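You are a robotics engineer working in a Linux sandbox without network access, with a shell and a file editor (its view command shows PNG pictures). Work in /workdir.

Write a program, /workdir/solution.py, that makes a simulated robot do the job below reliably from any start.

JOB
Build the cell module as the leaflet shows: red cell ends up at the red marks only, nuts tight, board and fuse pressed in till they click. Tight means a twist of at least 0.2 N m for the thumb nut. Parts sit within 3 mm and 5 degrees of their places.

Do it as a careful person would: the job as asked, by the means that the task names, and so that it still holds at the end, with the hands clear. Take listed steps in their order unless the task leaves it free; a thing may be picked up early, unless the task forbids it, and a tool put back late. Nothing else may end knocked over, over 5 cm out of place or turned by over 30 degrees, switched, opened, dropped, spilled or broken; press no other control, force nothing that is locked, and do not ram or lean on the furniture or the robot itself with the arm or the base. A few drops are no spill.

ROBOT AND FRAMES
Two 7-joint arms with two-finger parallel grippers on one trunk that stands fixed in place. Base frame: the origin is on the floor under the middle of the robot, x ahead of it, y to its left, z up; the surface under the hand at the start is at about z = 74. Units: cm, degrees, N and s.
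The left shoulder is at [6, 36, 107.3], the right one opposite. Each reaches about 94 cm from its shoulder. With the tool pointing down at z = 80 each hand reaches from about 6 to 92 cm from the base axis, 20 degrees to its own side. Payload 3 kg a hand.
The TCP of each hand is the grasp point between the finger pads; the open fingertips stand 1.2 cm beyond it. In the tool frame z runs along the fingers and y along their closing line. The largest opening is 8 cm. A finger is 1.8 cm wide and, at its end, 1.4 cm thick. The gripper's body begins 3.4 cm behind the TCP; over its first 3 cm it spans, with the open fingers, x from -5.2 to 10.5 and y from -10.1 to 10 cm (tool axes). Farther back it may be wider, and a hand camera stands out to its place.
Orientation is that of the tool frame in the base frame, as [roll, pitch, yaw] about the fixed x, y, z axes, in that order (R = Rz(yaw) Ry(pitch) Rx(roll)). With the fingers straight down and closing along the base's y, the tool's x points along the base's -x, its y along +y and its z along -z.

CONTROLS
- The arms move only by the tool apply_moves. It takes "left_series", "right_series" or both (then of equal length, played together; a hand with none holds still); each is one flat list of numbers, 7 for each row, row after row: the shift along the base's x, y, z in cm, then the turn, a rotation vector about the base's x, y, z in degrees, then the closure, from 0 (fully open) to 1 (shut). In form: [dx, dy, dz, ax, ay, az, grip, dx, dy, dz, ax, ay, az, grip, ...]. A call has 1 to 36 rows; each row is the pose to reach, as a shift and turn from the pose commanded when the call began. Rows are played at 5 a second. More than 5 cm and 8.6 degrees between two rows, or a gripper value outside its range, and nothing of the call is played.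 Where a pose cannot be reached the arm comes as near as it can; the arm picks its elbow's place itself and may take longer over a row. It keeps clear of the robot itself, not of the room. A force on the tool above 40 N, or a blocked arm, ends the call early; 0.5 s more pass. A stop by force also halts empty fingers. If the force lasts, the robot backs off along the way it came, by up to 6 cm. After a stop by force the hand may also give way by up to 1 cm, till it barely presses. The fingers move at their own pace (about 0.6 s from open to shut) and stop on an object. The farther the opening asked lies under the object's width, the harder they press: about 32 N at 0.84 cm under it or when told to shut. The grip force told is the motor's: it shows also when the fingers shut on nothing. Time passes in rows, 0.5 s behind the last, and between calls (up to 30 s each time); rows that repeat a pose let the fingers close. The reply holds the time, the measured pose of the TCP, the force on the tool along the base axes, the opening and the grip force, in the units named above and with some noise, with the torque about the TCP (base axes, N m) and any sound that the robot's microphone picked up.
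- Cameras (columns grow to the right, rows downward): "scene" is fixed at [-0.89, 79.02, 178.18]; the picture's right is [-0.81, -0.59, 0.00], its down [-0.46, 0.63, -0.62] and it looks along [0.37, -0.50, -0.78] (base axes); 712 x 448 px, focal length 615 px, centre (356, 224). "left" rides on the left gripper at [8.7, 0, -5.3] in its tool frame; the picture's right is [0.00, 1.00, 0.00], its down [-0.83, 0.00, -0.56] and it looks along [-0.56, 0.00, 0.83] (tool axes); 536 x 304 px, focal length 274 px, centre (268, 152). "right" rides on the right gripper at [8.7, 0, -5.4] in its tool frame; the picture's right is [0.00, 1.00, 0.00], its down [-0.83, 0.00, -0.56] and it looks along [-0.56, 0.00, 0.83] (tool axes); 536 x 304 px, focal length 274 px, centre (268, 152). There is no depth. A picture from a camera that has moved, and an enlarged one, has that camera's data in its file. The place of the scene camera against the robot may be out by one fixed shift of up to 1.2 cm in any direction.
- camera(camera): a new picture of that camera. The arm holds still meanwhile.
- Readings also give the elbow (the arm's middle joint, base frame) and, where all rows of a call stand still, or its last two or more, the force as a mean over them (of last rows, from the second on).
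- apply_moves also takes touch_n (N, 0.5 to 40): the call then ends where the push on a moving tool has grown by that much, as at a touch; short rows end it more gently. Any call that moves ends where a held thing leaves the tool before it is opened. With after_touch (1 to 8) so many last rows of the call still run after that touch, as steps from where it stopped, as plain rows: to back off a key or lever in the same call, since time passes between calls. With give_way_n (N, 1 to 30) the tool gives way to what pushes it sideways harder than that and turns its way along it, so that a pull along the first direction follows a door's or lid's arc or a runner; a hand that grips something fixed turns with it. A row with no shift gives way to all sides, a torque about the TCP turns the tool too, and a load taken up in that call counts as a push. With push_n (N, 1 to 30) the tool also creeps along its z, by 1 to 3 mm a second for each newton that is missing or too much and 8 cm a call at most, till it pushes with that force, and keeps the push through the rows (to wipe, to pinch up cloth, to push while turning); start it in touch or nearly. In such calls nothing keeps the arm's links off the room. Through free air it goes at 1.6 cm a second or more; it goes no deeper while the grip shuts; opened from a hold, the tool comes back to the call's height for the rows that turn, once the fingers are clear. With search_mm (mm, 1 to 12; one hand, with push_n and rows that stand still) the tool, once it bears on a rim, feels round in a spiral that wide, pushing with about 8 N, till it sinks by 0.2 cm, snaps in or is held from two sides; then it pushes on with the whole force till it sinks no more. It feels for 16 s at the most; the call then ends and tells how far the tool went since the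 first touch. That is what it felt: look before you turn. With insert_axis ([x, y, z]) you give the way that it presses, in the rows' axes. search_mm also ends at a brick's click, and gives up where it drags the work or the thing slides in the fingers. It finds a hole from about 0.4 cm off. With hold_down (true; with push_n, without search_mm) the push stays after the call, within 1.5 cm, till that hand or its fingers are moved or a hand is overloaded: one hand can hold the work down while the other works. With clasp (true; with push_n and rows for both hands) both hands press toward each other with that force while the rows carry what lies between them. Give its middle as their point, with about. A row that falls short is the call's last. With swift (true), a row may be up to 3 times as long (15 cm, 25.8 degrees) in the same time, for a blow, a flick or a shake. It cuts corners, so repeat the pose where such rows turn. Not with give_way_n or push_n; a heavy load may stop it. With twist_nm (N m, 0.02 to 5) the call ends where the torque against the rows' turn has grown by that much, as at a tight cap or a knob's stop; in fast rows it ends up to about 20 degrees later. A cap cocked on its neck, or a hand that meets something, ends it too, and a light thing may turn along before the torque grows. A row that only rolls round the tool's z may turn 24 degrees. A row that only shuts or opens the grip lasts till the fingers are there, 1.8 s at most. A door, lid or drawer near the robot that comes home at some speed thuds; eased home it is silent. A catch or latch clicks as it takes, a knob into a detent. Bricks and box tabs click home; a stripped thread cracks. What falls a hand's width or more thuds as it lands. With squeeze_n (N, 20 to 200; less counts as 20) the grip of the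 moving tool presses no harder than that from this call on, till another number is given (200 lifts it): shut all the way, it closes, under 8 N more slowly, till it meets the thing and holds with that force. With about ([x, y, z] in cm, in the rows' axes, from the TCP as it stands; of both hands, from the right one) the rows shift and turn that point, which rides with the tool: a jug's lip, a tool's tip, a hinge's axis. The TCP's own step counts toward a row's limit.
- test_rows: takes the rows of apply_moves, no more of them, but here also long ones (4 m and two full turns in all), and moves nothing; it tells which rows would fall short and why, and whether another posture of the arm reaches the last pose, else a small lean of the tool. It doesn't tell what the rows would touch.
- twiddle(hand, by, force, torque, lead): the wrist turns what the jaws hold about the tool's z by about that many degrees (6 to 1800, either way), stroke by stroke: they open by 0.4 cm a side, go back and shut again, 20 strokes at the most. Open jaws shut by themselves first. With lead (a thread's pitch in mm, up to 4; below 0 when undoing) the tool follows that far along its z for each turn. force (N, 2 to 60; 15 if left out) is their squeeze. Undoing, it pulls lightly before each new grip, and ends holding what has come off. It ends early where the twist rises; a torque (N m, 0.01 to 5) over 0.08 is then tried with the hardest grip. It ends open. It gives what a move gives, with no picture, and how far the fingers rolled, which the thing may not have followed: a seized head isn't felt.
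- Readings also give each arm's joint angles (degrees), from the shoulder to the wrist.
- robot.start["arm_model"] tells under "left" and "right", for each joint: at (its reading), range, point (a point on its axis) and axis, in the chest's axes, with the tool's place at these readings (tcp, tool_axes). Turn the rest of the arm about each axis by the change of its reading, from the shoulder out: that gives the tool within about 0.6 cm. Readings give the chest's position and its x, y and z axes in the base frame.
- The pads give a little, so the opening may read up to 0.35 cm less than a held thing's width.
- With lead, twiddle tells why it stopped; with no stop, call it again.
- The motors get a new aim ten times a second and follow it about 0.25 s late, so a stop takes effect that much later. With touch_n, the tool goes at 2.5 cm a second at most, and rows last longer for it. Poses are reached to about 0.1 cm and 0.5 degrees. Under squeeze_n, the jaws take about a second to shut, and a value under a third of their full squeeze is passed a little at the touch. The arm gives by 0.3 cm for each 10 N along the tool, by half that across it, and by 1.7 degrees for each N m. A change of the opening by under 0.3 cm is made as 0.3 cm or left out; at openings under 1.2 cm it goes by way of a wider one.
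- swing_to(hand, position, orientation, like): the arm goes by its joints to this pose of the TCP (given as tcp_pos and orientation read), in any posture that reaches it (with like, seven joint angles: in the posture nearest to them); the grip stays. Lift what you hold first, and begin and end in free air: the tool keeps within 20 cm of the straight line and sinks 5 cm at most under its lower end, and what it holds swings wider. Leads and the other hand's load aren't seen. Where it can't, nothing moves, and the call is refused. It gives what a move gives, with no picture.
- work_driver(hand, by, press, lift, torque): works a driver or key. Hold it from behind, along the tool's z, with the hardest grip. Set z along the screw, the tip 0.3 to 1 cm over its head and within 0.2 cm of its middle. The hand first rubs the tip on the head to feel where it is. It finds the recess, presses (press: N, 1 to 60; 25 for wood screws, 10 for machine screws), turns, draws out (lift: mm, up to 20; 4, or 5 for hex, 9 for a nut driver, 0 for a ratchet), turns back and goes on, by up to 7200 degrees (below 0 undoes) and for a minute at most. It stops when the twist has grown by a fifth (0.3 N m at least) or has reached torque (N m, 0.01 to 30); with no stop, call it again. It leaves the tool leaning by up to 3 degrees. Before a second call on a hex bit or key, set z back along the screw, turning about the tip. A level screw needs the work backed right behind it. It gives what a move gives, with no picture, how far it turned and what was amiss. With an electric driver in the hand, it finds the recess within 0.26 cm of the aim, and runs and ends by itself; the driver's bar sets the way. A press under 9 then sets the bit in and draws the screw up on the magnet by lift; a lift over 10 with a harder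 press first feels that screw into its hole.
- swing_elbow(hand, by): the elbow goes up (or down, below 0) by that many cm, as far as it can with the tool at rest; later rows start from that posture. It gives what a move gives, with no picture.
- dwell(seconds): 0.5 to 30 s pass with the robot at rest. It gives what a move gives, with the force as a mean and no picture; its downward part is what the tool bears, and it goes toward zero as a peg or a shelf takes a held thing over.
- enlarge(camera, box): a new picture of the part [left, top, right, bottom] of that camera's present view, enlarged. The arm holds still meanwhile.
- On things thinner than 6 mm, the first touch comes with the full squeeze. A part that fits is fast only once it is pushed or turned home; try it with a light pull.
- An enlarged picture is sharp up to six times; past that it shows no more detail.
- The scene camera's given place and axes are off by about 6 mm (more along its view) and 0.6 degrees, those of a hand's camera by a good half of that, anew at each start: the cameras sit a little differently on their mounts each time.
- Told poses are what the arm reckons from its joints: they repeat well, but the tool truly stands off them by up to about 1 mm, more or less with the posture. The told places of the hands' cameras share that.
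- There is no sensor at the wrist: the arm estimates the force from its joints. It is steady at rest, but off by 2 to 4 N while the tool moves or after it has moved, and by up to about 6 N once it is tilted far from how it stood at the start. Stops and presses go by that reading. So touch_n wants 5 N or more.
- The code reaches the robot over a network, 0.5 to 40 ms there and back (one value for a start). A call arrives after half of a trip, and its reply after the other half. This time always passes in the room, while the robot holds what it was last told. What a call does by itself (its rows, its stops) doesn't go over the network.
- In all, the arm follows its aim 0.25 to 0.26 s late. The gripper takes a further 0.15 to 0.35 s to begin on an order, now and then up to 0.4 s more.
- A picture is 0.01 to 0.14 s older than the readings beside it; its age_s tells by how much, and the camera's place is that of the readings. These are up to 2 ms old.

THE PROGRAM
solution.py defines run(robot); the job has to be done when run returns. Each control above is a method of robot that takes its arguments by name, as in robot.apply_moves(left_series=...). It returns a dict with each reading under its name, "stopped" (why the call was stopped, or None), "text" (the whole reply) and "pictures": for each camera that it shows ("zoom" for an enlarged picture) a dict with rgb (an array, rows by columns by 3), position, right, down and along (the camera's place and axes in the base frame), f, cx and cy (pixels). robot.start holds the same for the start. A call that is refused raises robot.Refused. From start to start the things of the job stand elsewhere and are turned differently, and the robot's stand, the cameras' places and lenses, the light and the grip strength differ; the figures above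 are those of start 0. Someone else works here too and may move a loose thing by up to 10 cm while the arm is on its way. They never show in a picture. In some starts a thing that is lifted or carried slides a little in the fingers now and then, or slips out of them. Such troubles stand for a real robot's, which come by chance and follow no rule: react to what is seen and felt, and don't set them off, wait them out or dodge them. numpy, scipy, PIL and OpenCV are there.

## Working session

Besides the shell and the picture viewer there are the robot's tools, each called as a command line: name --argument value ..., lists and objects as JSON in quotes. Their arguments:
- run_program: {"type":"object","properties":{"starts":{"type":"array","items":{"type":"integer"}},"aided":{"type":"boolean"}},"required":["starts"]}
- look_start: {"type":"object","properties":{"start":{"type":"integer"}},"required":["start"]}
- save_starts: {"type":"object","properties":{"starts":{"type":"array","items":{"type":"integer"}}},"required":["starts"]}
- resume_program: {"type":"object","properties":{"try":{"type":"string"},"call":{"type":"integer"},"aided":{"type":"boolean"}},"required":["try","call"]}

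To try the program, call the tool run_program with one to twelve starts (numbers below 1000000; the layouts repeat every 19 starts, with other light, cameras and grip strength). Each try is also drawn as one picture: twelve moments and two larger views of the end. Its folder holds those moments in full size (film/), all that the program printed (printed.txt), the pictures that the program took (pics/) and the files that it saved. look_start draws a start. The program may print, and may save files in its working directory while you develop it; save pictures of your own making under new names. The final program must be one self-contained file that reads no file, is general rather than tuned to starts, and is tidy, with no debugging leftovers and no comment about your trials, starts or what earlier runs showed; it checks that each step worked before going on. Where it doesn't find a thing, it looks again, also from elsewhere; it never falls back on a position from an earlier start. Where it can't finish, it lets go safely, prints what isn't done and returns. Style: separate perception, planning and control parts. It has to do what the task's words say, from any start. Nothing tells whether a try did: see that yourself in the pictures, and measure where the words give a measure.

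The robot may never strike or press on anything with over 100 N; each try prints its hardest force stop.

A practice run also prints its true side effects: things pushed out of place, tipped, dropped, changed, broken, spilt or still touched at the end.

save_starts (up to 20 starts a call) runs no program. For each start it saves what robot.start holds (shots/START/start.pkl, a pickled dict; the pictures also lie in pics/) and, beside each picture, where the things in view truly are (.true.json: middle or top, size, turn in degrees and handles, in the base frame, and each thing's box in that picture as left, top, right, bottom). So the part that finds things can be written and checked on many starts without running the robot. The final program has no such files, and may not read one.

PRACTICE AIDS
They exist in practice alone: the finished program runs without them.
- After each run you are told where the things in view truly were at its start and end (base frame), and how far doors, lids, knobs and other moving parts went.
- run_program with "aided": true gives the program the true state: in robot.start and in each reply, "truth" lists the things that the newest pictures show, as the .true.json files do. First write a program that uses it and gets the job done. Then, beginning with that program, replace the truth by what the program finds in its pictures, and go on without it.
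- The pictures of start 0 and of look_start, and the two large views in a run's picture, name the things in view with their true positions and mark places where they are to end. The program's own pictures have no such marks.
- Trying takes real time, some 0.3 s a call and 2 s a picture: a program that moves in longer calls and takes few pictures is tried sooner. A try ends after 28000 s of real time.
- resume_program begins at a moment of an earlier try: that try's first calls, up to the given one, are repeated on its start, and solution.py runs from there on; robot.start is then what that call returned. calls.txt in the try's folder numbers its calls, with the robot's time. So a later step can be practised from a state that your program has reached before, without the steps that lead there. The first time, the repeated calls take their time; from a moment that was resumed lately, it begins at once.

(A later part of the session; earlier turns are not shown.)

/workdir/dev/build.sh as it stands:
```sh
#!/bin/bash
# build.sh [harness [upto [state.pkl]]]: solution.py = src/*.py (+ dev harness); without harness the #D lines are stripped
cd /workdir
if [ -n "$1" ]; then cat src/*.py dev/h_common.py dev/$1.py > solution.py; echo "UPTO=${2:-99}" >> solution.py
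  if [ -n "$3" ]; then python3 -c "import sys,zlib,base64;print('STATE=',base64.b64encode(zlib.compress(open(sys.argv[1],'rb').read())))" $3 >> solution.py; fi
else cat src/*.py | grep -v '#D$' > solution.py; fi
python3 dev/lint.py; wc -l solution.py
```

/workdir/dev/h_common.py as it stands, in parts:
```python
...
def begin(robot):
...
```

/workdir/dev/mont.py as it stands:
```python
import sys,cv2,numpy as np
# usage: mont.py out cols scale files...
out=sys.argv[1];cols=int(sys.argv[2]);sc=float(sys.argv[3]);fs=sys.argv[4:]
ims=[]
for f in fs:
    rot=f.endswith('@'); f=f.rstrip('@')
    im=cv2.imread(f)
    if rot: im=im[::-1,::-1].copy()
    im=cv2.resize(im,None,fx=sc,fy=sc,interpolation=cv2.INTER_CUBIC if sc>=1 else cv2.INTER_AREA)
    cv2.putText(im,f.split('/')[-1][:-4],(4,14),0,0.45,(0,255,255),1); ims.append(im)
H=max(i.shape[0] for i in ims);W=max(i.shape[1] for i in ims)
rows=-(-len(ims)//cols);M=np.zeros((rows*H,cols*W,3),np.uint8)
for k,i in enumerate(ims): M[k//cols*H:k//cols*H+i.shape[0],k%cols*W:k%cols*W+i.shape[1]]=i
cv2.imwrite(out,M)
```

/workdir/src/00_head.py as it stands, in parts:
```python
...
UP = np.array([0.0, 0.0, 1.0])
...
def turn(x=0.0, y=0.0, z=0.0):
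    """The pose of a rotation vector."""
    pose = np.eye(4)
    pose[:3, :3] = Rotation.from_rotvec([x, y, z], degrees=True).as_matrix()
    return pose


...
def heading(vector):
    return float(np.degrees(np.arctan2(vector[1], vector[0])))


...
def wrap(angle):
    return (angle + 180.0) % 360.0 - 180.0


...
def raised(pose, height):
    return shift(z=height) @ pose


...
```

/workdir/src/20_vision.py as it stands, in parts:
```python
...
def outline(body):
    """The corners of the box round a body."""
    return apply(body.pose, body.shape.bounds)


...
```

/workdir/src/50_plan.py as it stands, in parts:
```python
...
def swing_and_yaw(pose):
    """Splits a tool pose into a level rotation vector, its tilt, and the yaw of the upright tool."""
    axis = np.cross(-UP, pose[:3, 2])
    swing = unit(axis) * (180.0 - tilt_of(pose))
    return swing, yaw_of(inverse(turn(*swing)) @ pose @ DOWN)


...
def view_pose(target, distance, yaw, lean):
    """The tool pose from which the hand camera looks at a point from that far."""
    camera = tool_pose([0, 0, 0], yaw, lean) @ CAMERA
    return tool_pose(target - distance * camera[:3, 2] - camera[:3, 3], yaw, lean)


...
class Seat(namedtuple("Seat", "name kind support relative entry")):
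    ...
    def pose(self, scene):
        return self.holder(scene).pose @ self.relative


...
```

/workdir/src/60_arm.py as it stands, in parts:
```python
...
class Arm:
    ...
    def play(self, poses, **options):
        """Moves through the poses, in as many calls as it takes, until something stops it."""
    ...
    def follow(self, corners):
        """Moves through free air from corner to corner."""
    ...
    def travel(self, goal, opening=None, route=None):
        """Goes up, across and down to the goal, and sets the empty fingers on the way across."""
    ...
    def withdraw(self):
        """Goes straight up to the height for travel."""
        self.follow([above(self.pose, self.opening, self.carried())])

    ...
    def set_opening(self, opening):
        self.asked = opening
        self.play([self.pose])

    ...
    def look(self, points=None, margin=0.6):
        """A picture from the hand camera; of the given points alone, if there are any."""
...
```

View /workdir/v/a.png

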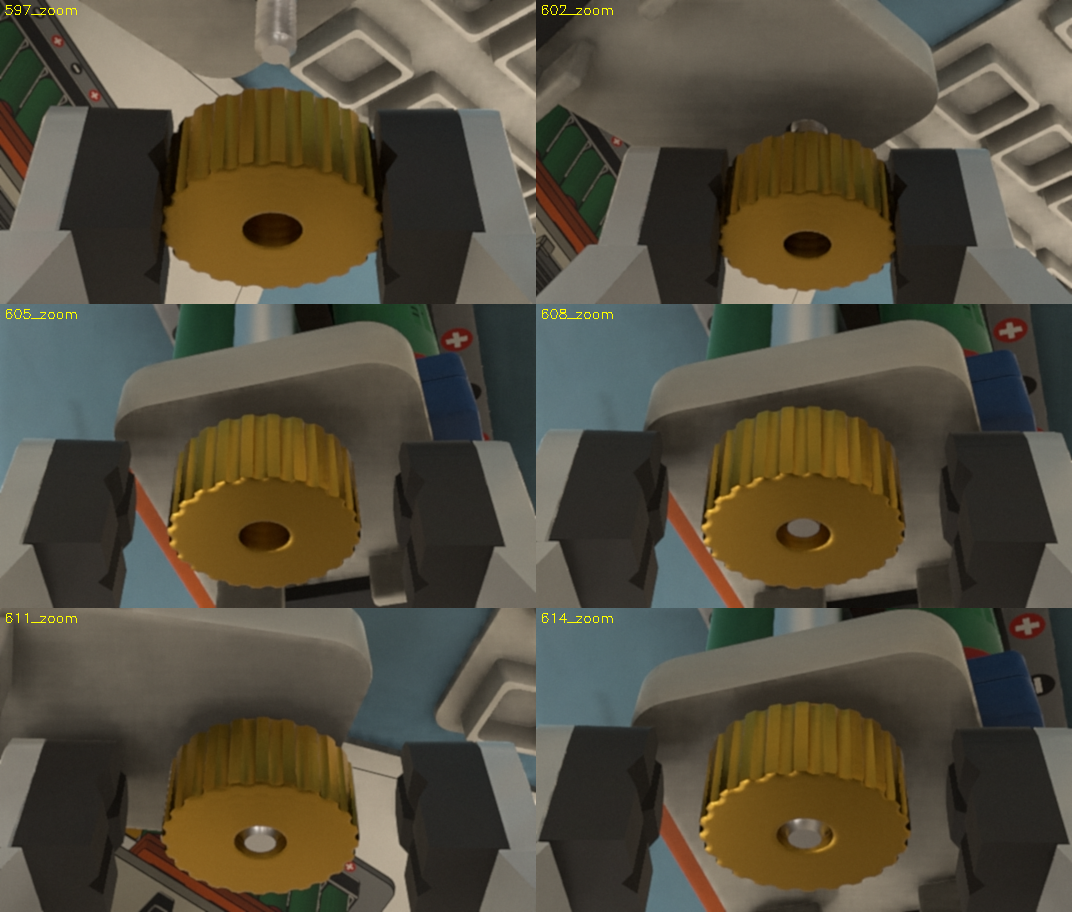

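```bash
cd /workdir; python3 -c "
from PIL import Image
im=Image.open('runs/022_start9/film.png');print(im.size)"; ls start0/pics; cat runs/022_start9/calls.txt | tail -40 | cut -c1-200
```

```text
(1280, 1000)
000_left.json
000_left.png
000_right.json
000_right.png
000_scene.json
000_scene.png
523 641.8 s apply_moves
524 641.9 s test_rows
525 646.2 s apply_moves
526 646.2 s enlarge
527 646.2 s test_rows
528 649.0 s apply_moves
529 649.0 s enlarge
530 650.2 s test_rows
531 650.3 s test_rows
532 652.4 s apply_moves
533 652.4 s camera
534 652.6 s enlarge
535 652.6 s test_rows
536 654.1 s apply_moves
537 658.9 s apply_moves
538 660.4 s apply_moves
539 661.7 s apply_moves
540 662.8 s apply_moves
541 662.9 s test_rows
542 665.6 s apply_moves
543 665.6 s enlarge
544 665.6 s test_rows
545 667.6 s apply_moves
546 667.6 s enlarge
547 667.7 s test_rows
548 669.2 s apply_moves
549 669.2 s enlarge
550 670.2 s apply_moves
551 671.3 s apply_moves
552 673.0 s apply_moves
553 674.4 s apply_moves
554 674.4 s enlarge
555 738.2 s twiddle
556 738.2 s enlarge
557 799.8 s twiddle
558 799.8 s enlarge
559 847.9 s twiddle
560 847.9 s enlarge
561 916.5 s twiddle
562 916.5 s enlarge
```

View /workdir/runs/022_start9/film.png

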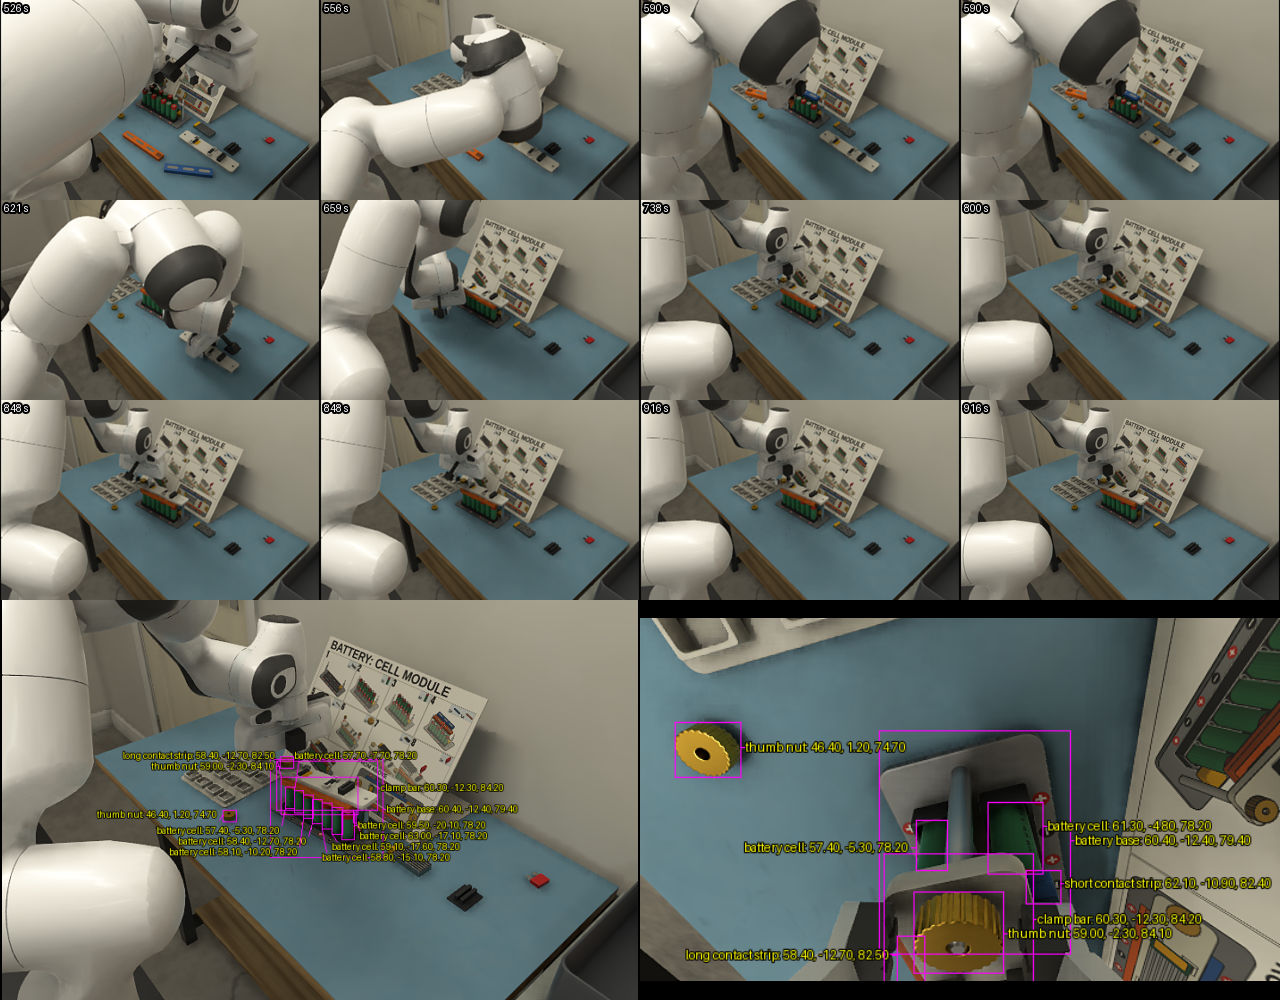

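```bash
cd /workdir; cat > dev/h4.py <<'EOF'
def run(robot):
    robot,job,done=begin(robot)
    arm=job.arms[1]; arm.load=None; arm.asked=4.0
    tr=lambda r:[print('  T',t) for t in r.get('truth',[]) if 'cell' not in str(t)[:40]]
    tr(robot.start)
    arm.follow([raised(arm.pose,3)]); arm.withdraw()
    base=job.scene.base
    across = wrap(2 * heading(base.pose[:3, 1])) / 2
    for lean in (-20,):
        for spin in (0,):
            p=view_pose(base.position+7*UP,24.0,across+spin,lean)
            arm.travel(p,8.0); arm.look(); tr(robot.last); arm.look(outline(base))
EOF
dev/build.sh h4 99 runs/022_start9/state0551.pkl
```

```text
1995 solution.py
```

resume_program --try "022_start9" --call 562 --aided true

```text
start 9: the program ran to its end; ended at 923 s after 6 calls; force stops 0; side effects: none; picture: runs/023_start9/film.png
truly, at the start (base frame, cm): battery base middle [60.4, -12.4, 79.4], turned -82.0 degrees; battery cell middle [53.6, 27.3, 77.5], turned 33.0 degrees; battery cell middle [49.0, 10.9, 77.9], turned 142.0 degrees; battery cell middle [63.9, 12.3, 77.9], turned -171.0 degrees; battery cell middle [53.6, 15.3, 77.9], turned -124.0 degrees; battery cell middle [46.1, 31.9, 77.5], turned 157.0 degrees; battery cell middle [59.3, 7.8, 77.9], turned -30.0 degrees; battery cell middle [54.3, 7.3, 77.9], turned 17.0 degrees; battery cell middle [59.6, 31.1, 77.5], turned 133.0 degrees; battery cell middle [49.4, 6.9, 77.9], turned 111.0 degrees; battery cell middle [64.3, 8.3, 77.9], turned 158.0 degrees; battery cell middle [54.0, 11.3, 77.9], turned -155.0 degrees; battery cell middle [48.6, 14.8, 77.9], turned -108.0 degrees; battery cell middle [58.2, 19.8, 77.9], turned -61.0 degrees; long contact strip middle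 [42.2, -22.9, 74.7], turned 98.0 degrees; short contact strip middle [46.5, -41.0, 74.7], turned 131.0 degrees
truly, at the end (base frame, cm): battery base middle [60.4, -12.4, 79.4], turned -82.0 degrees; battery cell middle [57.4, -5.3, 78.2], turned -20.0 degrees; battery cell middle [58.4, -12.7, 78.2], turned 135.0 degrees; battery cell middle [59.5, -20.1, 78.2], turned 167.0 degrees; battery cell middle [62.0, -9.7, 78.2], turned 112.0 degrees; battery cell middle [59.1, -17.6, 78.2], turned -51.0 degrees; battery cell middle [58.1, -10.2, 78.2], turned 10.0 degrees; battery cell middle [62.6, -14.5, 78.2], turned 95.0 degrees; battery cell middle [61.7, -7.3, 78.2], turned -91.0 degrees; battery cell middle [61.3, -4.8, 78.2], turned 122.0 degrees; battery cell middle [57.7, -7.7, 78.2], turned -161.0 degrees; battery cell middle [58.8, -15.1, 78.2], turned -130.0 degrees; battery cell middle [63.0, -17.1, 78.2], turned -83.0 degrees; long contact strip middle [58.4, -12.7, 82.5], turned -82.0 degrees; clamp bar middle [60.3, -12.3, 84.2], turned -82.0 degrees; thumb nut middle [46.4, 1.2, 74.7], turned -75.0 degrees
  T {'name': 'battery base', 'centre': [60.4, -12.4, 79.4], 'size': [23.2, 9.2, 10.8], 'yaw': -82.0, 'tilt': 0, 'foot_top_z': [74.0, 84.8]}
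  T {'name': 'long contact strip', 'centre': [58.4, -12.7, 82.5], 'size': [17.6, 2.7, 1.4], 'yaw': -82.0, 'tilt': 5, 'foot_top_z': [81.1, 83.9]}
  T {'name': 'short contact strip', 'centre': [62.1, -10.9, 82.4], 'size': [15.1, 2.7, 1.4], 'yaw': 98.0, 'tilt': 4, 'foot_top_z': [81.1, 83.7]}
  T {'name': 'clamp bar', 'centre': [60.3, -12.3, 84.2], 'size': [22.7, 4.8, 2.1], 'yaw': -82.0, 'tilt': 5, 'foot_top_z': [82.3, 86.2]}
  T {'name': 'thumb nut', 'centre': [46.4, 1.2, 74.7], 'size': [2.5, 2.5, 1.4], 'yaw': -75.0, 'tilt': 0, 'foot_top_z': [74.0, 75.4]}
  T {'name': 'thumb nut', 'centre': [59.0, -2.3, 84.1], 'size': [2.5, 2.5, 1.4], 'yaw': -44.0, 'tilt': 0, 'foot_top_z': [83.4, 84.8]}
  T {'name': 'protection board', 'centre': [64.6, -31.3, 74.6], 'size': [8.4, 3.4, 1.3], 'yaw': -90.0, 'tilt': 0, 'foot_top_z': [74.0, 75.3]}
  T {'name': 'fuse', 'centre': [78.1, -49.7, 74.4], 'size': [0.9, 2.9, 3.1], 'yaw': 82.0, 'tilt': 90, 'foot_top_z': [74.0, 74.9]}
  T {'name': 'battery base', 'centre': [60.4, -12.4, 79.4], 'size': [23.2, 9.2, 10.8], 'yaw': -82.0, 'tilt': 0, 'foot_top_z': [74.0, 84.8]}
  T {'name': 'long contact strip', 'centre': [58.4, -12.7, 82.5], 'size': [17.6, 2.7, 1.4], 'yaw': -82.0, 'tilt': 5, 'foot_top_z': [81.1, 83.9]}
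  T {'name': 'short contact strip', 'centre': [62.1, -10.9, 82.4], 'size': [15.1, 2.7, 1.4], 'yaw': 98.0, 'tilt': 4, 'foot_top_z': [81.1, 83.7]}
  T {'name': 'clamp bar', 'centre': [60.3, -12.3, 84.2], 'size': [22.7, 4.8, 2.1], 'yaw': -82.0, 'tilt': 5, 'foot_top_z': [82.3, 86.2]}
```

```bash
cd /workdir; ls runs/023_start9/pics; python3 dev/mont.py v/a.png 1 1.7 runs/023_start9/pics/*zoom.png@ runs/023_start9/pics/*right.png@
```

```text
615_zoom.json
615_zoom.png
620_right.json
620_right.png
621_zoom.json
621_zoom.png[ WARN:0@0.011] global loadsave.cpp:275 findDecoder imread_('runs/023_start9/pics/*zoom.png'): can't open/read file: check file path/integrity
Traceback (most recent call last):
  File "/workdir/dev/mont.py", line 8, in <module>
    if rot: im=im[::-1,::-1].copy()
               ~~^^^^^^^^^^^
TypeError: 'NoneType' object is not subscriptable
```

View /workdir/v/a.png

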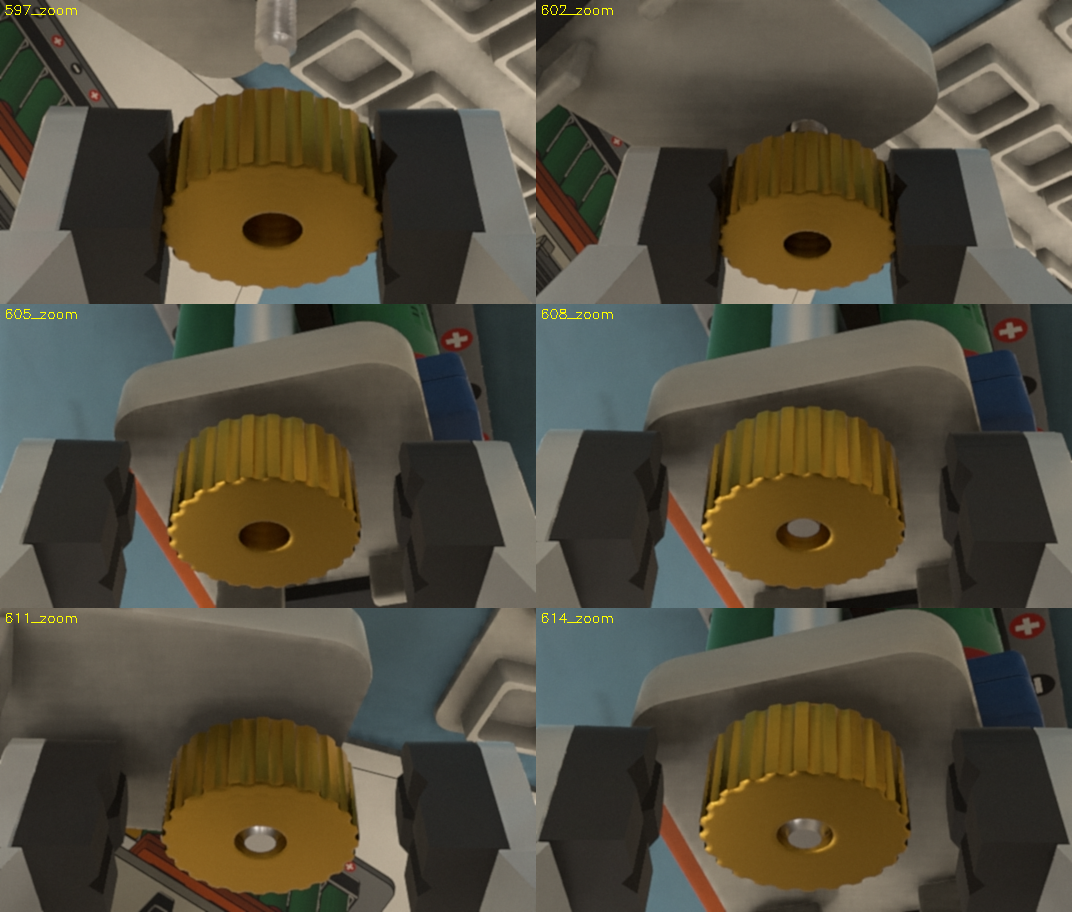

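```bash
cd /workdir; rm v/a.png; python3 dev/mont.py v/a.png 1 1.8 runs/023_start9/pics/621_zoom.png@
```

```text
(no output)
```

View /workdir/v/a.png

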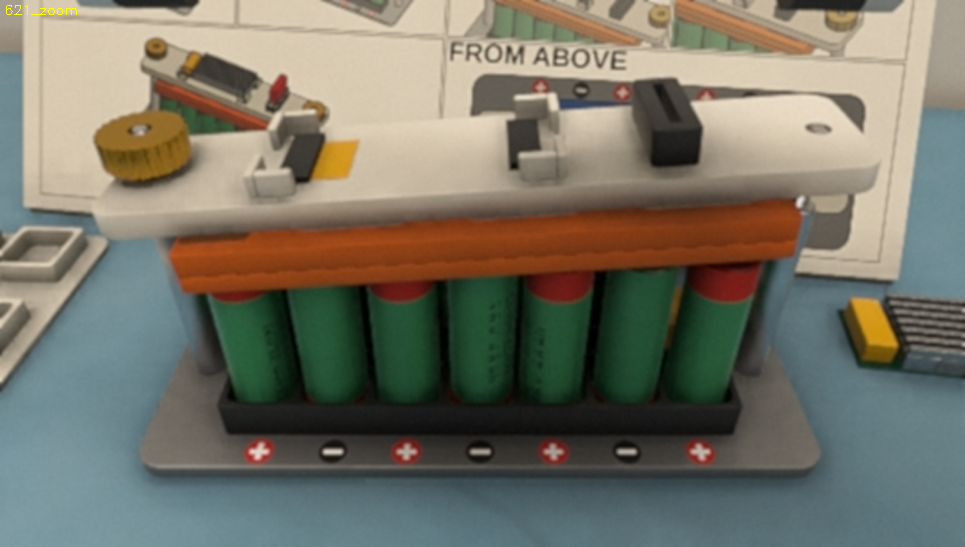

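```bash
cd /workdir
cat > dev/h4.py <<'EOF'
def run(robot):
    robot,job,done=begin(robot)
    arm=job.arms[1]; arm.load=None; arm.asked=4.0
    def tr():
        robot.camera(camera='right'); print('  T',[(t['name'][:9],t['centre'],t['yaw'],t['tilt']) for t in robot.last.get('truth',[]) if t['name'] in('thumb nut','clamp bar','battery base')])
    def st(tag): print(tag,'yaw %.1f'%swing_and_yaw(arm.pose)[1],arm.pose[:3,3],arm.reply['right_wrist_force'],arm.reply['right_moment'],arm.opening,arm.reply['right_finger_force'])
    tr(); st('start')
    p=arm.pose
    arm.play([p@turn(z=-4),p@turn(z=-8),p@turn(z=-4),p,p,p]); st('free')
    arm.asked=0; arm.play([p]*4); st('shut')
    p=arm.pose
    for k in range(1,13):
        arm.play([p@turn(z=3*k)]*3); st('roll %d'%(3*k))
        if k%4==0: tr()
        if abs(arm.reply['right_moment'][2])>0.55: break
    arm.set_opening(4.0); st('open'); tr()
    print([k for k in arm.reply if k not in('pictures','truth')]); print(arm.reply['text'][-600:])
EOF
dev/build.sh h4 99 runs/022_start9/state0551.pkl
```

```text
2000 solution.py
```

resume_program --try "022_start9" --call 560 --aided true

```text
start 9: the program ran to its end; ended at 866 s after 20 calls; force stops 0; side effects: none; picture: runs/024_start9/film.png
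truly, at the start (base frame, cm): battery base middle [60.4, -12.4, 79.4], turned -82.0 degrees; battery cell middle [53.6, 27.3, 77.5], turned 33.0 degrees; battery cell middle [49.0, 10.9, 77.9], turned 142.0 degrees; battery cell middle [63.9, 12.3, 77.9], turned -171.0 degrees; battery cell middle [53.6, 15.3, 77.9], turned -124.0 degrees; battery cell middle [46.1, 31.9, 77.5], turned 157.0 degrees; battery cell middle [59.3, 7.8, 77.9], turned -30.0 degrees; battery cell middle [54.3, 7.3, 77.9], turned 17.0 degrees; battery cell middle [59.6, 31.1, 77.5], turned 133.0 degrees; battery cell middle [49.4, 6.9, 77.9], turned 111.0 degrees; battery cell middle [64.3, 8.3, 77.9], turned 158.0 degrees; battery cell middle [54.0, 11.3, 77.9], turned -155.0 degrees; battery cell middle [48.6, 14.8, 77.9], turned -108.0 degrees; battery cell middle [58.2, 19.8, 77.9], turned -61.0 degrees; long contact strip middle [42.2, -22.9, 74.7], turned 98.0 degrees; short contact strip middle [46.5, -41.0, 74.7], turned 131.0 degrees
truly, at the end (base frame, cm): battery base middle [60.4, -12.4, 79.4], turned -82.0 degrees; battery cell middle [57.4, -5.3, 78.2], turned -20.0 degrees; battery cell middle [58.4, -12.7, 78.2], turned 135.0 degrees; battery cell middle [59.5, -20.1, 78.2], turned 167.0 degrees; battery cell middle [59.1, -17.6, 78.2], turned -51.0 degrees; battery cell middle [58.1, -10.2, 78.2], turned 10.0 degrees; battery cell middle [61.3, -4.8, 78.2], turned 122.0 degrees; battery cell middle [57.7, -7.7, 78.2], turned -161.0 degrees; battery cell middle [58.8, -15.1, 78.2], turned -130.0 degrees; long contact strip middle [58.4, -12.7, 82.3], turned -82.0 degrees; clamp bar middle [60.3, -12.3, 84.1], turned -82.0 degrees; thumb nut middle [46.4, 1.2,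 74.7], turned -75.0 degrees; thumb nut middle [59.0, -2.3, 84.1], turned 31.0 degrees; protection board middle [64.6, -31.3, 74.6], turned -90.0 degrees; fuse middle [78.1, -49.7, 74.4], turned 82.0 degrees; cell holder middle [56.3, 13.6, 74.7], turned -85.0 degrees
mp bar', [60.3, -12.3, 84.0], -82.0, 3), ('thumb nut', [46.4, 1.2, 74.7], -75.0, 0), ('thumb nut', [59.0, -2.3, 84.1], 48.0, 0)]
roll 15 yaw 5.7 [58.95 -2.24 84.84] [-2.0, 0.1, 1.7] [0.08, -0.31, 0.15] 2.45 27.6
roll 18 yaw 2.7 [58.96 -2.25 84.85] [-1.6, 0.2, 1.5] [0.09, -0.21, 0.1] 2.45 28.4
roll 21 yaw -0.2 [58.94 -2.25 84.84] [-1.2, 0.3, 0.5] [0.02, -0.18, 0.11] 2.45 27.9
roll 24 yaw -3.4 [58.97 -2.25 84.84] [-1.2, -1.7, 0.8] [-0.1, -0.02, 0.21] 2.45 28.0
  T [('battery b', [60.4, -12.4, 79.4], -82.0, 0), ('clamp bar', [60.3, -12.3, 84.0], -82.0, 3), ('thumb nut', [46.4, 1.2, 74.7], -75.0, 0), ('thumb nut', [59.0, -2.3, 84.1], 41.0, 0)]
roll 27 yaw -6.1 [58.98 -2.25 84.84] [-3.5, -1.2, -0.1] [-0.12, -0.22, 0.23] 2.45 27.7
roll 30 yaw -9.5 [58.98 -2.25 84.84] [-1.2, -0.8, -0.1] [-0.22, -0.16, 0.24] 2.45 27.9
roll 33 yaw -12.3 [58.98 -2.25 84.84] [-1.3, -2.2, 0.7] [-0.16, -0.22, 0.24] 2.45 28.0
roll 36 yaw -15.2 [58.98 -2.25 84.84] [-1.4, -2.9, 2.2] [-0.09, -0.26, 0.2] 2.45 27.9
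  T [('battery b', [60.4, -12.4, 79.4], -82.0, 0), ('clamp bar', [60.3, -12.3, 84.0], -82.0, 3), ('thumb nut', [46.4, 1.2, 74.7], -75.0, 0), ('thumb nut', [59.0, -2.3, 84.1], 29.0, 0)]
open yaw -15.3 [58.98 -2.25 84.84] [-0.8, 1.5, 1.8] [-0.12, -0.28, 0.04] 3.95 0.1
  T [('battery b', [60.4, -12.4, 79.4], -82.0, 0), ('clamp bar', [60.3, -12.3, 84.1], -82.0, 3), ('thumb nut', [46.4, 1.2, 74.7], -75.0, 0), ('thumb nut', [59.0, -2.3, 84.1], 31.0, 0)]
['stopped', 'text', 'time_s', 'left_tcp_pos', 'left_orientation', 'left_wrist_force', 'left_mean force', 'left_moment', 'left_grip_width', 'left_finger_force', 'left_joint angles', 'left_elbow', 'right_tcp_pos', 'right_orientation', 'right_wrist_force', 'right_mean force', 'right_moment', 'right_grip_width', 'right_finger_force', 'right_joint angles', 'right_elbow', "right joints allow a turn about the tool's z of", 'chest position', 'chest axes']
: 0.1
left_joint angles: [117.9, 42.1, -142.5, 141.7, 24.6, 75.4, -39.0]
left_elbow: [2.79, 19.2, 135.09]
right_tcp_pos: [58.98, -2.25, 84.84]
right_orientation: [-179.9, 0.4, 164.7]
right_wrist_force: [-0.8, 1.5, 1.8]
right_mean force: [-0.7, 1.1, 1.71]
right_moment: [-0.12, -0.28, 0.04]
right_grip_width: 3.95
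right_finger_force: 0.1
right_joint angles: [36.4, 31.1, -4.0, 109.9, 2.7, 38.9, 46.1]
right_elbow: [25.22, -22.6, 130.09]
right joints allow a turn about the tool's z of: [100.0, -290.0]
chest position: [0.01, -0.0, 107.3]
chest axes: [[1.0, 0.0, 0.0], [0.0, 1.0, 0.0], [0.0, 0.0, 1.0]]
```

```bash
cd /workdir; head -12 runs/024_start9/printed.txt | cut -c1-260
```

```text
  T [('battery b', [60.4, -12.4, 79.4], -82.0, 0), ('clamp bar', [60.4, -12.3, 84.0], -82.0, 3), ('thumb nut', [46.4, 1.2, 74.7], -75.0, 0), ('thumb nut', [59.0, -2.3, 84.1], 57.0, 0)]
start yaw 20.8 [58.94 -2.24 84.83] [-0.9, 0.7, 0.4] [-0.05, -0.19, -0.03] 3.95 0.1
free yaw 21.1 [58.96 -2.23 84.85] [-2.4, -0.1, 0.3] [0.08, -0.39, 0.03] 3.95 0.0
shut yaw 20.7 [58.97 -2.23 84.85] [-2.8, 0.9, 0.4] [-0.02, -0.38, 0.13] 2.45 28.3
roll 3 yaw 17.8 [58.97 -2.23 84.85] [-1.7, 1.1, 0.5] [-0.14, -0.31, 0.19] 2.45 27.8
roll 6 yaw 15.0 [58.97 -2.23 84.85] [-2.5, 2.1, 1.9] [-0.29, -0.35, 0.21] 2.45 27.4
roll 9 yaw 11.6 [58.96 -2.24 84.84] [-2.2, 3.2, 1.2] [-0.21, -0.35, 0.17] 2.45 28.4
roll 12 yaw 8.6 [58.96 -2.24 84.85] [-2.8, 1.2, 2.8] [0.0, -0.46, 0.22] 2.45 28.0
  T [('battery b', [60.4, -12.4, 79.4], -82.0, 0), ('clamp bar', [60.3, -12.3, 84.0], -82.0, 3), ('thumb nut', [46.4, 1.2, 74.7], -75.0, 0), ('thumb nut', [59.0, -2.3, 84.1], 48.0, 0)]
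roll 15 yaw 5.7 [58.95 -2.24 84.84] [-2.0, 0.1, 1.7] [0.08, -0.31, 0.15] 2.45 27.6
roll 18 yaw 2.7 [58.96 -2.25 84.85] [-1.6, 0.2, 1.5] [0.09, -0.21, 0.1] 2.45 28.4
roll 21 yaw -0.2 [58.94 -2.25 84.84] [-1.2, 0.3, 0.5] [0.02, -0.18, 0.11] 2.45 27.9
```

```bash
cd /workdir; cat dev/tools.py; cat dev/t_base.py; cat dev/show.py; cat dev/t_plan.py
```

```text
import glob,pickle,json,sys,time,os
for f in sorted(glob.glob('/workdir/src/*.py')): exec(compile(open(f).read(),f,'exec'))
np.set_printoptions(precision=3,suppress=True,linewidth=160)
def loadpic(run,n,mount=None):
    f=glob.glob(f'/workdir/runs/{run}*/pics/{n:03d}_*.png')[0]
    c=json.load(open(f[:-4]+'.json'));c['rgb']=cv2.imread(f)[...,::-1].copy()
    return Picture(c,mount or Mount())
def loadlog(s): return pickle.load(open(glob.glob(f'/workdir/runs/00[67]_start{s}/log.pkl')[0],'rb'))
def draw(pic,bodies,others=(),sc=2,crop=True,rot=True,gamma=0.75):
    im=cv2.resize(pic.rgb[...,::-1],None,fx=sc,fy=sc,interpolation=cv2.INTER_CUBIC)
    im=(255*(im/255.)**gamma).astype(np.uint8);al=[]
    for b in bodies:
        e=Edges(pic,b,[*bodies,*others]);e.match(3);er=e.errors()[0];px,_=e.locate();al.append(px)
        for p,f,r in zip(px,e.found,er):
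            cv2.circle(im,(int(p[0]*sc),int(p[1]*sc)),1,(0,255,0) if f and abs(r)<1.2 else (255,0,255),-1)
    al=np.vstack(al)
    if crop and len(al):
        a=np.maximum(0,(al.min(0)-12)*sc).astype(int);b=((al.max(0)+12)*sc).astype(int);im=im[a[1]:b[1],a[0]:b[0]]
    return im[::-1,::-1].copy() if rot else im
def sheet(ims,name='a',W=1600):
    rows=[];row=[];w=0
    for im in ims:
        if row and w+im.shape[1]>W: rows.append(row);row=[];w=0
        row.append(im);w+=im.shape[1]
    rows.append(row);W=max(sum(i.shape[1] for i in r) for r in rows);out=[]
    for r in rows:
        H=max(i.shape[0] for i in r);M=np.zeros((H,W,3),np.uint8);x=0
        for i in r: M[:i.shape[0],x:x+i.shape[1]]=i;x+=i.shape[1]
        out.append(M)
    cv2.imwrite(f'/workdir/v/{name}.png',np.vstack(out))
def ortho(pic,pose,xr,yr,s=40,gamma=0.65):
    xs=np.arange(xr[0],xr[1],1/s);ys=np.arange(yr[1],yr[0],-1/s);X,Y=np.meshgrid(xs,ys)
    uv=(pic.project(apply(pose,np.stack([X,Y,0*X],-1)))-.5).astype(np.float32)
    im=cv2.remap(pic.rgb[...,::-1].copy(),uv[...,0],uv[...,1],cv2.INTER_CUBIC);im=(255*(im/255.)**gamma).astype(np.uint8)
    for x in range(int(np.ceil(xr[0])),int(xr[1])+1):
        cv2.putText(im,str(x),(int((x-xr[0])*s)-4,10),0,.35,(0,255,255),1)
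        for y in range(int(np.ceil(yr[0])),int(yr[1])+1): cv2.drawMarker(im,(int(round((x-xr[0])*s)),int(round((yr[1]-y)*s))),(0,255,255),0,5)
    for y in range(int(np.ceil(yr[0])),int(yr[1])+1): cv2.putText(im,str(y),(0,int((yr[1]-y)*s)+4),0,.35,(0,255,255),1)
    return im
def refine(maker,par,free,groups,iters=5,reach0=8,spacing=.25,verbose=True,mounts=False):
    """groups: list of (pictures, body, body spread, others). Refines geometry parameters."""
    def pts(sh,ref):
        out=[]
        for (s,e,*_),(s0,e0,*_) in zip(sh.edges,ref.edges):
            n=max(1,round(length(e0-s0)/spacing));out.append(s+(e-s)*((np.arange(n)+.5)/n)[:,None])
        return np.vstack(out)
    for it in range(iters):
        sh=Shape(maker(**par),spacing);D=[(pts(Shape(maker(**{**par,k:par[k]+1e-3}),spacing),sh)-sh.points)/1e-3 for k in free]
        mts=list({id(p.mount):p.mount for g in groups for p in g[0]}.values()) if mounts else [];reach=max(2.5,reach0*0.65**it);n=len(free)+6*len(groups)+6*len(mts);S=[];Er=[];W=[]
        pri=np.concatenate([np.full(len(free),1/.3**2)]+[1/np.square(g[2]) for g in groups]+[1/np.square([.5]*3+[.5]*3) for m in mts])
        for gi,(pics,b,sp,oth) in enumerate(groups):
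            b.shape=sh
            for p in pics:
                e=Edges(p,b,oth);e.match(reach);er,jb,jc=e.errors();J=np.zeros((len(er),n))
                for k in range(len(free)): J[:,k]=(jb[:,:3]*D[k][e.index]).sum(1)
                if mts: J[:,len(free)+6*len(groups)+6*mts.index(p.mount):][:,:6]=jc
                J[:,len(free)+6*gi:][:,:6]=jb;S.append(J);Er.append(er);W.append(e.found*e.trust)
        J=np.vstack(S);er=np.concatenate(Er);w0=np.concatenate(W);x=np.zeros(n)
        for soft in(1,.6,.4,.3,.3):
            w=w0/(1+((er-J@x)/(soft*reach))**2)**2;x=np.linalg.solve(J.T@(J*w[:,None])+np.diag(pri),J.T@(w*er))
        for k,m in enumerate(mts): m.pose=nudged(m.pose,x[len(free)+6*len(groups)+6*k:][:6])
        for k,name in enumerate(free): par[name]+=x[k]
        for gi,g in enumerate(groups): g[1].pose=nudged(g[1].pose,x[len(free)+6*gi:][:6])
    sh=Shape(maker(**par),spacing)
    for g in groups: g[1].shape=sh
    if verbose: print({k:round(float(v),3) for k,v in par.items()},'med err',np.median(np.abs(er-J@x)[w0>0]).round(2))
def calib(s,side,extra=(),verbose=True):
    log,tr=loadlog(s);b=tr[0];m=Mount()
    pics=[Picture(c,m) for t,sd,c,_ in log if sd==side]
    for p in extra: p.mount=m
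    pics+=list(extra)
    B=Body(BASE.shape,flat_pose(*b['centre'][:2],b['yaw']))
    sp={B:[.5,.5,.1,.05,.05,1],m:[.2,.2,.5]+[.3]*3}
    fit(pics,sp,reach=.6,rounds=6)
    sc=fit(pics,sp,reach=.1,rounds=3)
    if verbose: print(s,side,round(sc,2),B.position-[*b['centre'][:2],74],round(wrap(yaw_of(B.pose)-b['yaw']),2),offset_from(np.eye(4),m.pose))
    return m,B

def toolpose(r,side):
    T=shift(*r[side+'_tcp_pos']);T[:3,:3]=Rotation.from_euler('xyz',r[side+'_orientation'],degrees=True).as_matrix();return T
def wire(pic,bodies,sc=2,col=(0,255,0),im=None):
    if im is None: im=cv2.resize(pic.rgb[...,::-1],None,fx=sc,fy=sc,interpolation=cv2.INTER_CUBIC)
    for b in bodies:
        if not hasattr(b.shape,'points'): px=pic.project(apply(b.pose,b.shape.wire))
        else: px=Edges(pic,b,bodies).locate()[0]
        for p in px[pic.shows(px)]: im[int(p[1]*sc),int(p[0]*sc)]=col
    return im
class FakeArm:
    def __init__(s,side):
        st=pickle.load(open('/workdir/shots/0/start.pkl','rb'));s.side=side;s.parked=False
        s.reach=Reach(st['arm_model'][side],np.array(st['chest position']))
def loadscene(s):
    lo,hi,T=pickle.load(open('/workdir/dev/scenes.pkl','rb'))[s];S=Scene();S.set_table(lo,hi)
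    K={k.name:k for k in globals().values() if isinstance(k,Kind)}
    for n,p in T:
        t=Thing(K[n],p);a={'leaflet':'leaflet','base':'base','tray':'tray','fuse stand':'stand'}.get(n)
        if a: setattr(S,a,t)
        else: S.loose.append(t)
    return S
def topview(S,extra=(),sc=5,label=''):
    lo,hi=S.low-3,S.high+3;im=np.full((int((hi[0]-lo[0])*sc),int((hi[1]-lo[1])*sc),3),60,np.uint8)
    px=lambda p:np.int32(np.round(np.column_stack([(hi[1]-p[:,1])*sc,(hi[0]-p[:,0])*sc])*8))
    cv2.fillConvexPoly(im,px(np.array([[S.low[0],S.low[1]],[S.low[0],S.high[1]],[S.high[0],S.high[1]],[S.high[0],S.low[1]]])),(162,135,102),shift=3)
    L=[]
    for t in S.things():
        for p in t.shape.prisms:
            c=apply(t.pose@p.pose,[(*o,z) for o in p.outline for z in(p.low,p.high)]);L.append((c[:,2].max(),c,p.paint))
    for _,c,pa in sorted(L,key=lambda x:x[0]): cv2.fillConvexPoly(im,cv2.convexHull(px(c)),PAINTS[pa][0][::-1],cv2.LINE_AA,3)
    for t in extra:
        for p in t.shape.prisms[:-1]:
            c=apply(t.pose@p.pose,[(*o,z) for o in p.outline for z in(p.low,p.high)]);cv2.polylines(im,[cv2.convexHull(px(c))],True,(0,255,255),1,cv2.LINE_AA,3)
    cv2.putText(im,str(label),(4,16),0,.6,(0,255,255),2);return im
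KINDS={k.name:k for k in list(globals().values()) if isinstance(k,Kind)}
def loadstate(run,n):
    st=pickle.load(open(glob.glob(f'/workdir/runs/{run}*/state{n:04d}.pkl')[0],'rb'));S=Scene();T=lambda t:t and Thing(KINDS[t[0]],t[1])
    S.set_table(st['low'],st['high']);S.leaflet,S.base,S.tray,S.stand=map(T,st['fixed']);S.loose=list(map(T,st['loose']))
    N={t.name:t for t in assembly_order(S.base,np.array([6,36,107.]))}
    for t,n in zip(st['mounted'],st['seats']): S.mount(T(t),N[n])
    return S,st,[N[n] for n in st['order']]
def runpics(run,st,nums):
    out=[]
    for n in nums:
        f=glob.glob(f'/workdir/runs/{run}*/pics/{n:03d}_*.png')[0];a=st['arms'][int('right' in f)];m=Mount();m.pose=a['mount']
        p=loadpic(run,n,m);p.told=shift(*-a['bias'])@p.told;p.riders=[Body(finger_shape(8.),p.told@inverse(CAMERA))];out.append(p)
    return out
import sys;sys.argv=['x'];__name__='x'
exec(open('/workdir/dev/show.py').read())
TR={4:(65.0,-2.4),7:(62.2,-.9),9:(60.4,-12.4),14:(46.4,-4.3)}
def sets():
    for s in TR:
        run='017_start%d'%s;st=pickle.load(open(f'/workdir/shots/{s}/start.pkl','rb'))
        for side,n in (('right',2),('left',4)):
            if s==14 and n==4: continue
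            bias=(told_pose(st['pictures'][side])@inverse(CAMERA))[:3,3]-st[side+'_tcp_pos']
            pics,free,oth,d=loadfit(run,n);m=Mount();m.pose=pics[0].mount.pose
            if (side=='left')==(s!=9) and s!=14: pics+=loadfit(run,6)[0]+loadfit(run,8)[0]
            g=[]
            for f in sorted(glob.glob(f'/workdir/runs/{run}/pics/*_{side}.png')):
                p=loadpic(run,int(f.split('/')[-1][:3]),m)
                if any(length(p.told[:3,3]-q.told[:3,3])<.1 for q in pics[:3]): p.told=shift(*-bias)@p.told;g.append((p,Body(PADS,p.told@inverse(CAMERA))))
            for p in pics:
                p.mount=m;p.told=shift(*-bias)@p.told
                for r in p.riders: r.pose=shift(*-bias)@r.pose
            B=free[0]
            if s==9: B.pose=B.pose@turn(z=180)
            yield s,side,pics,g,B,m,[o for o in oth if o.kind is LEAFLET]
def maker(hl=11.57,hw=4.6,cr=1.0,pz=.6,my=3.95,mr=.49,mz=.6,dz=.67,dr=.62,ry=ROW_Y,pi=PITCH,kx=7.46,ky=1.955,kh=1.02,kz=2.0,sharp=True):
    pl=box(-hl,hl,-hw,hw,0.0,pz,"plate",corner=cr)
    prisms=[pl if sharp else pl._replace(sharp=False),box(kx-kh,kx+kh,ky-kh,ky+kh,pz,kz,"yellow",corner=0.12)]
    inner,outer=1.14,1.36
    for x,y,red_up in POCKETS:
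        x=x/PITCH*pi;y=np.sign(y)*ry
        prisms+=[disc(x,y,dr,dz-.01,dz,"plate"),disc(x,np.sign(y)*my,mr,pz+mz-.6,pz+mz-.6+FILM,"red" if red_up else "black"),box(x+inner,x+outer,y-inner,y+inner,POCKET_FLOOR,POCKET_RIM,"wall")]
        prisms+=blunt(disc(x,y,1.03,dz-.03,dz-.02,"red" if red_up else "wall"))
    return prisms+BASE.shape.prisms[-10:]
if 1:
    S=list(sets());par=dict(hl=11.57,hw=4.6,cr=1.0,pz=.6,my=3.95,mr=.49,mz=.6,dz=.67,dr=.62,ry=ROW_Y,pi=PITCH,kx=7.46,ky=1.955,kh=1.02,kz=2.0)
    for it in range(3):
        sh=Shape(maker(**par),.25);E=[]
        for s,side,pics,g,B,m,oth in S:
            B.shape=sh
            for reach in (.3,.1): share=fit(pics,{B:[.5,.5,.2,.1,.1,1],m:MOUNT_DOUBT},oth,reach=reach,rounds=4,gauges=g)
            E.append(B.position-[*TR[s],74])
            if it!=1: print(s,side,len(pics),len(g),'%.2f'%share,E[-1],'%.2f'%yaw_of(B.pose),offset_from(np.eye(4),m.pose))
            B.pose=flat_pose(*B.position[:2],yaw_of(B.pose))
        print(np.mean(E,0))
        refine(maker,par,[k for k in par if k!='mz'],[(pics,B,[.3,.3,.002,.01,.01,1],oth) for s,side,pics,g,B,m,oth in S],iters=4,reach0=4)
exec(open('/workdir/dev/tools.py').read())
K={k.name:k for k in list(globals().values()) if isinstance(k,Kind)}
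def loadfit(run,n):
    d=pickle.load(open(glob.glob(f'/workdir/runs/{run}*/fit{int(n):03d}.pkl')[0],'rb'));pics=[]
    for c in d['pics']:
        m=Mount();m.pose=c['mount'];pics.append(Picture(c,m,[Body(finger_shape(round(c['open'],1)),c['tool'])]+[Thing(K[a],b) for a,b in c.get('riders',[])]))
    for p in pics: p.riders=[r for r in p.riders]
    return pics,[Thing(K[n],a) for n,b,a,_ in d['free']],[Thing(K[n],p) for n,p in d['others']],d
if __name__=='__main__':
    ims=[]
    for n in sys.argv[3:]:
        pics,free,oth,d=loadfit(sys.argv[1],n)
        for p in pics: ims.append(draw(p,free,oth,sc=float(sys.argv[2]),crop=False))
    sheet(ims)
exec(open('/workdir/dev/tools.py').read())
arms=[FakeArm('left'),FakeArm('right')]
for s in map(int,sys.argv[1:]):
    S=loadscene(s);txt=[];T0=time.time()
    for seat in assembly_order(S.base,arms[0].reach.shoulder):
        w=[]
        for k in range(5):
            t0=time.time();ms=next(Planner(S,arms).choices(seat),None)
            if not ms: w.append('NONE %.0fs'%(time.time()-t0));break
            m=ms[0];g=m.grip;m.thing.pose=m.goal
            if m.seat is seat:
                S.loose.remove(m.thing);S.mount(m.thing)
                w.append(m.arm.side[0].upper()+('%.0f'%m.cost if m.cost>2.5 else ''));break
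            w.append('%s(%s s%d l%d a%d r%d c%.1f %.0fs)'%(m.arm.side[0],'st' if m.seat else '%.0f,%.0f'%tuple(m.goal[:2,3]),g.spin,g.lean,g.askew,g.roll,m.cost,time.time()-t0))
        txt.append(('' if seat.kind is CELL else seat.kind.name[:4]+':')+''.join(w))
        if w[-1][0]=='N' and seat.kind is BAR: break
    print(s,'%.0fs'%(time.time()-T0),' '.join(txt),flush=True)
```

```bash
cd /workdir; grep -E "^\s+\[|^==" runs/021_start9/printed.txt | tail -32 | cut -c1-170; python3 dev/show.py 022_start9 1.3 1 3
```

```text
== 13 blue strip call 437 real 0
  [1]  look short strip 1 strange 0.0 share 0.55 [ 0.06 -0.09  0.03] [ 46.61 -40.95  74.04] 0
  [2]  place base 1 0.93 [ 0.09  0.03  0.   -0.   -0.    0.08]
  [3]  hold 0.86 [0.06 0.01 0.01] [-0.04  0.05  0.02]
  [4]  inspect 2 0.81 [-0.01 -0.05 -0.01  0.73 -0.07 -0.25]
== 14 orange strip call 468 real 21
  [5]  look long strip 1 strange 0.0 share 0.84 [-0.04 -0.01  0.02] [ 42.21 -22.89  74.02] 0
  [6]  place base 1 0.91 [-0.05 -0.03  0.   -0.   -0.    0.12]
  [7]  hold 1.00 [0.04 0.01 0.4 ] [-0.05 -2.65  0.09]
  [8]  inspect 2 0.55 [ 0.01 -0.04  0.01  0.88  0.08  0.09]
== 15 clamp bar call 499 real 41
  [9]  look clamp bar 1 strange 0.0 share 0.87 [-0.   -0.07  0.05] [ 57.78 -38.95  74.2 ] 0
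  [10]  place base 1 0.81 [ 0.09  0.01 -0.01 -0.   -0.    0.  ]
  [11]  hold 0.75 [-0.03  0.01  0.14] [ 0.04 -0.93  0.1 ]
  [12]  inspect 2 0.74 [-0.02  0.02  0.07  1.1   0.01 -0.11]
```

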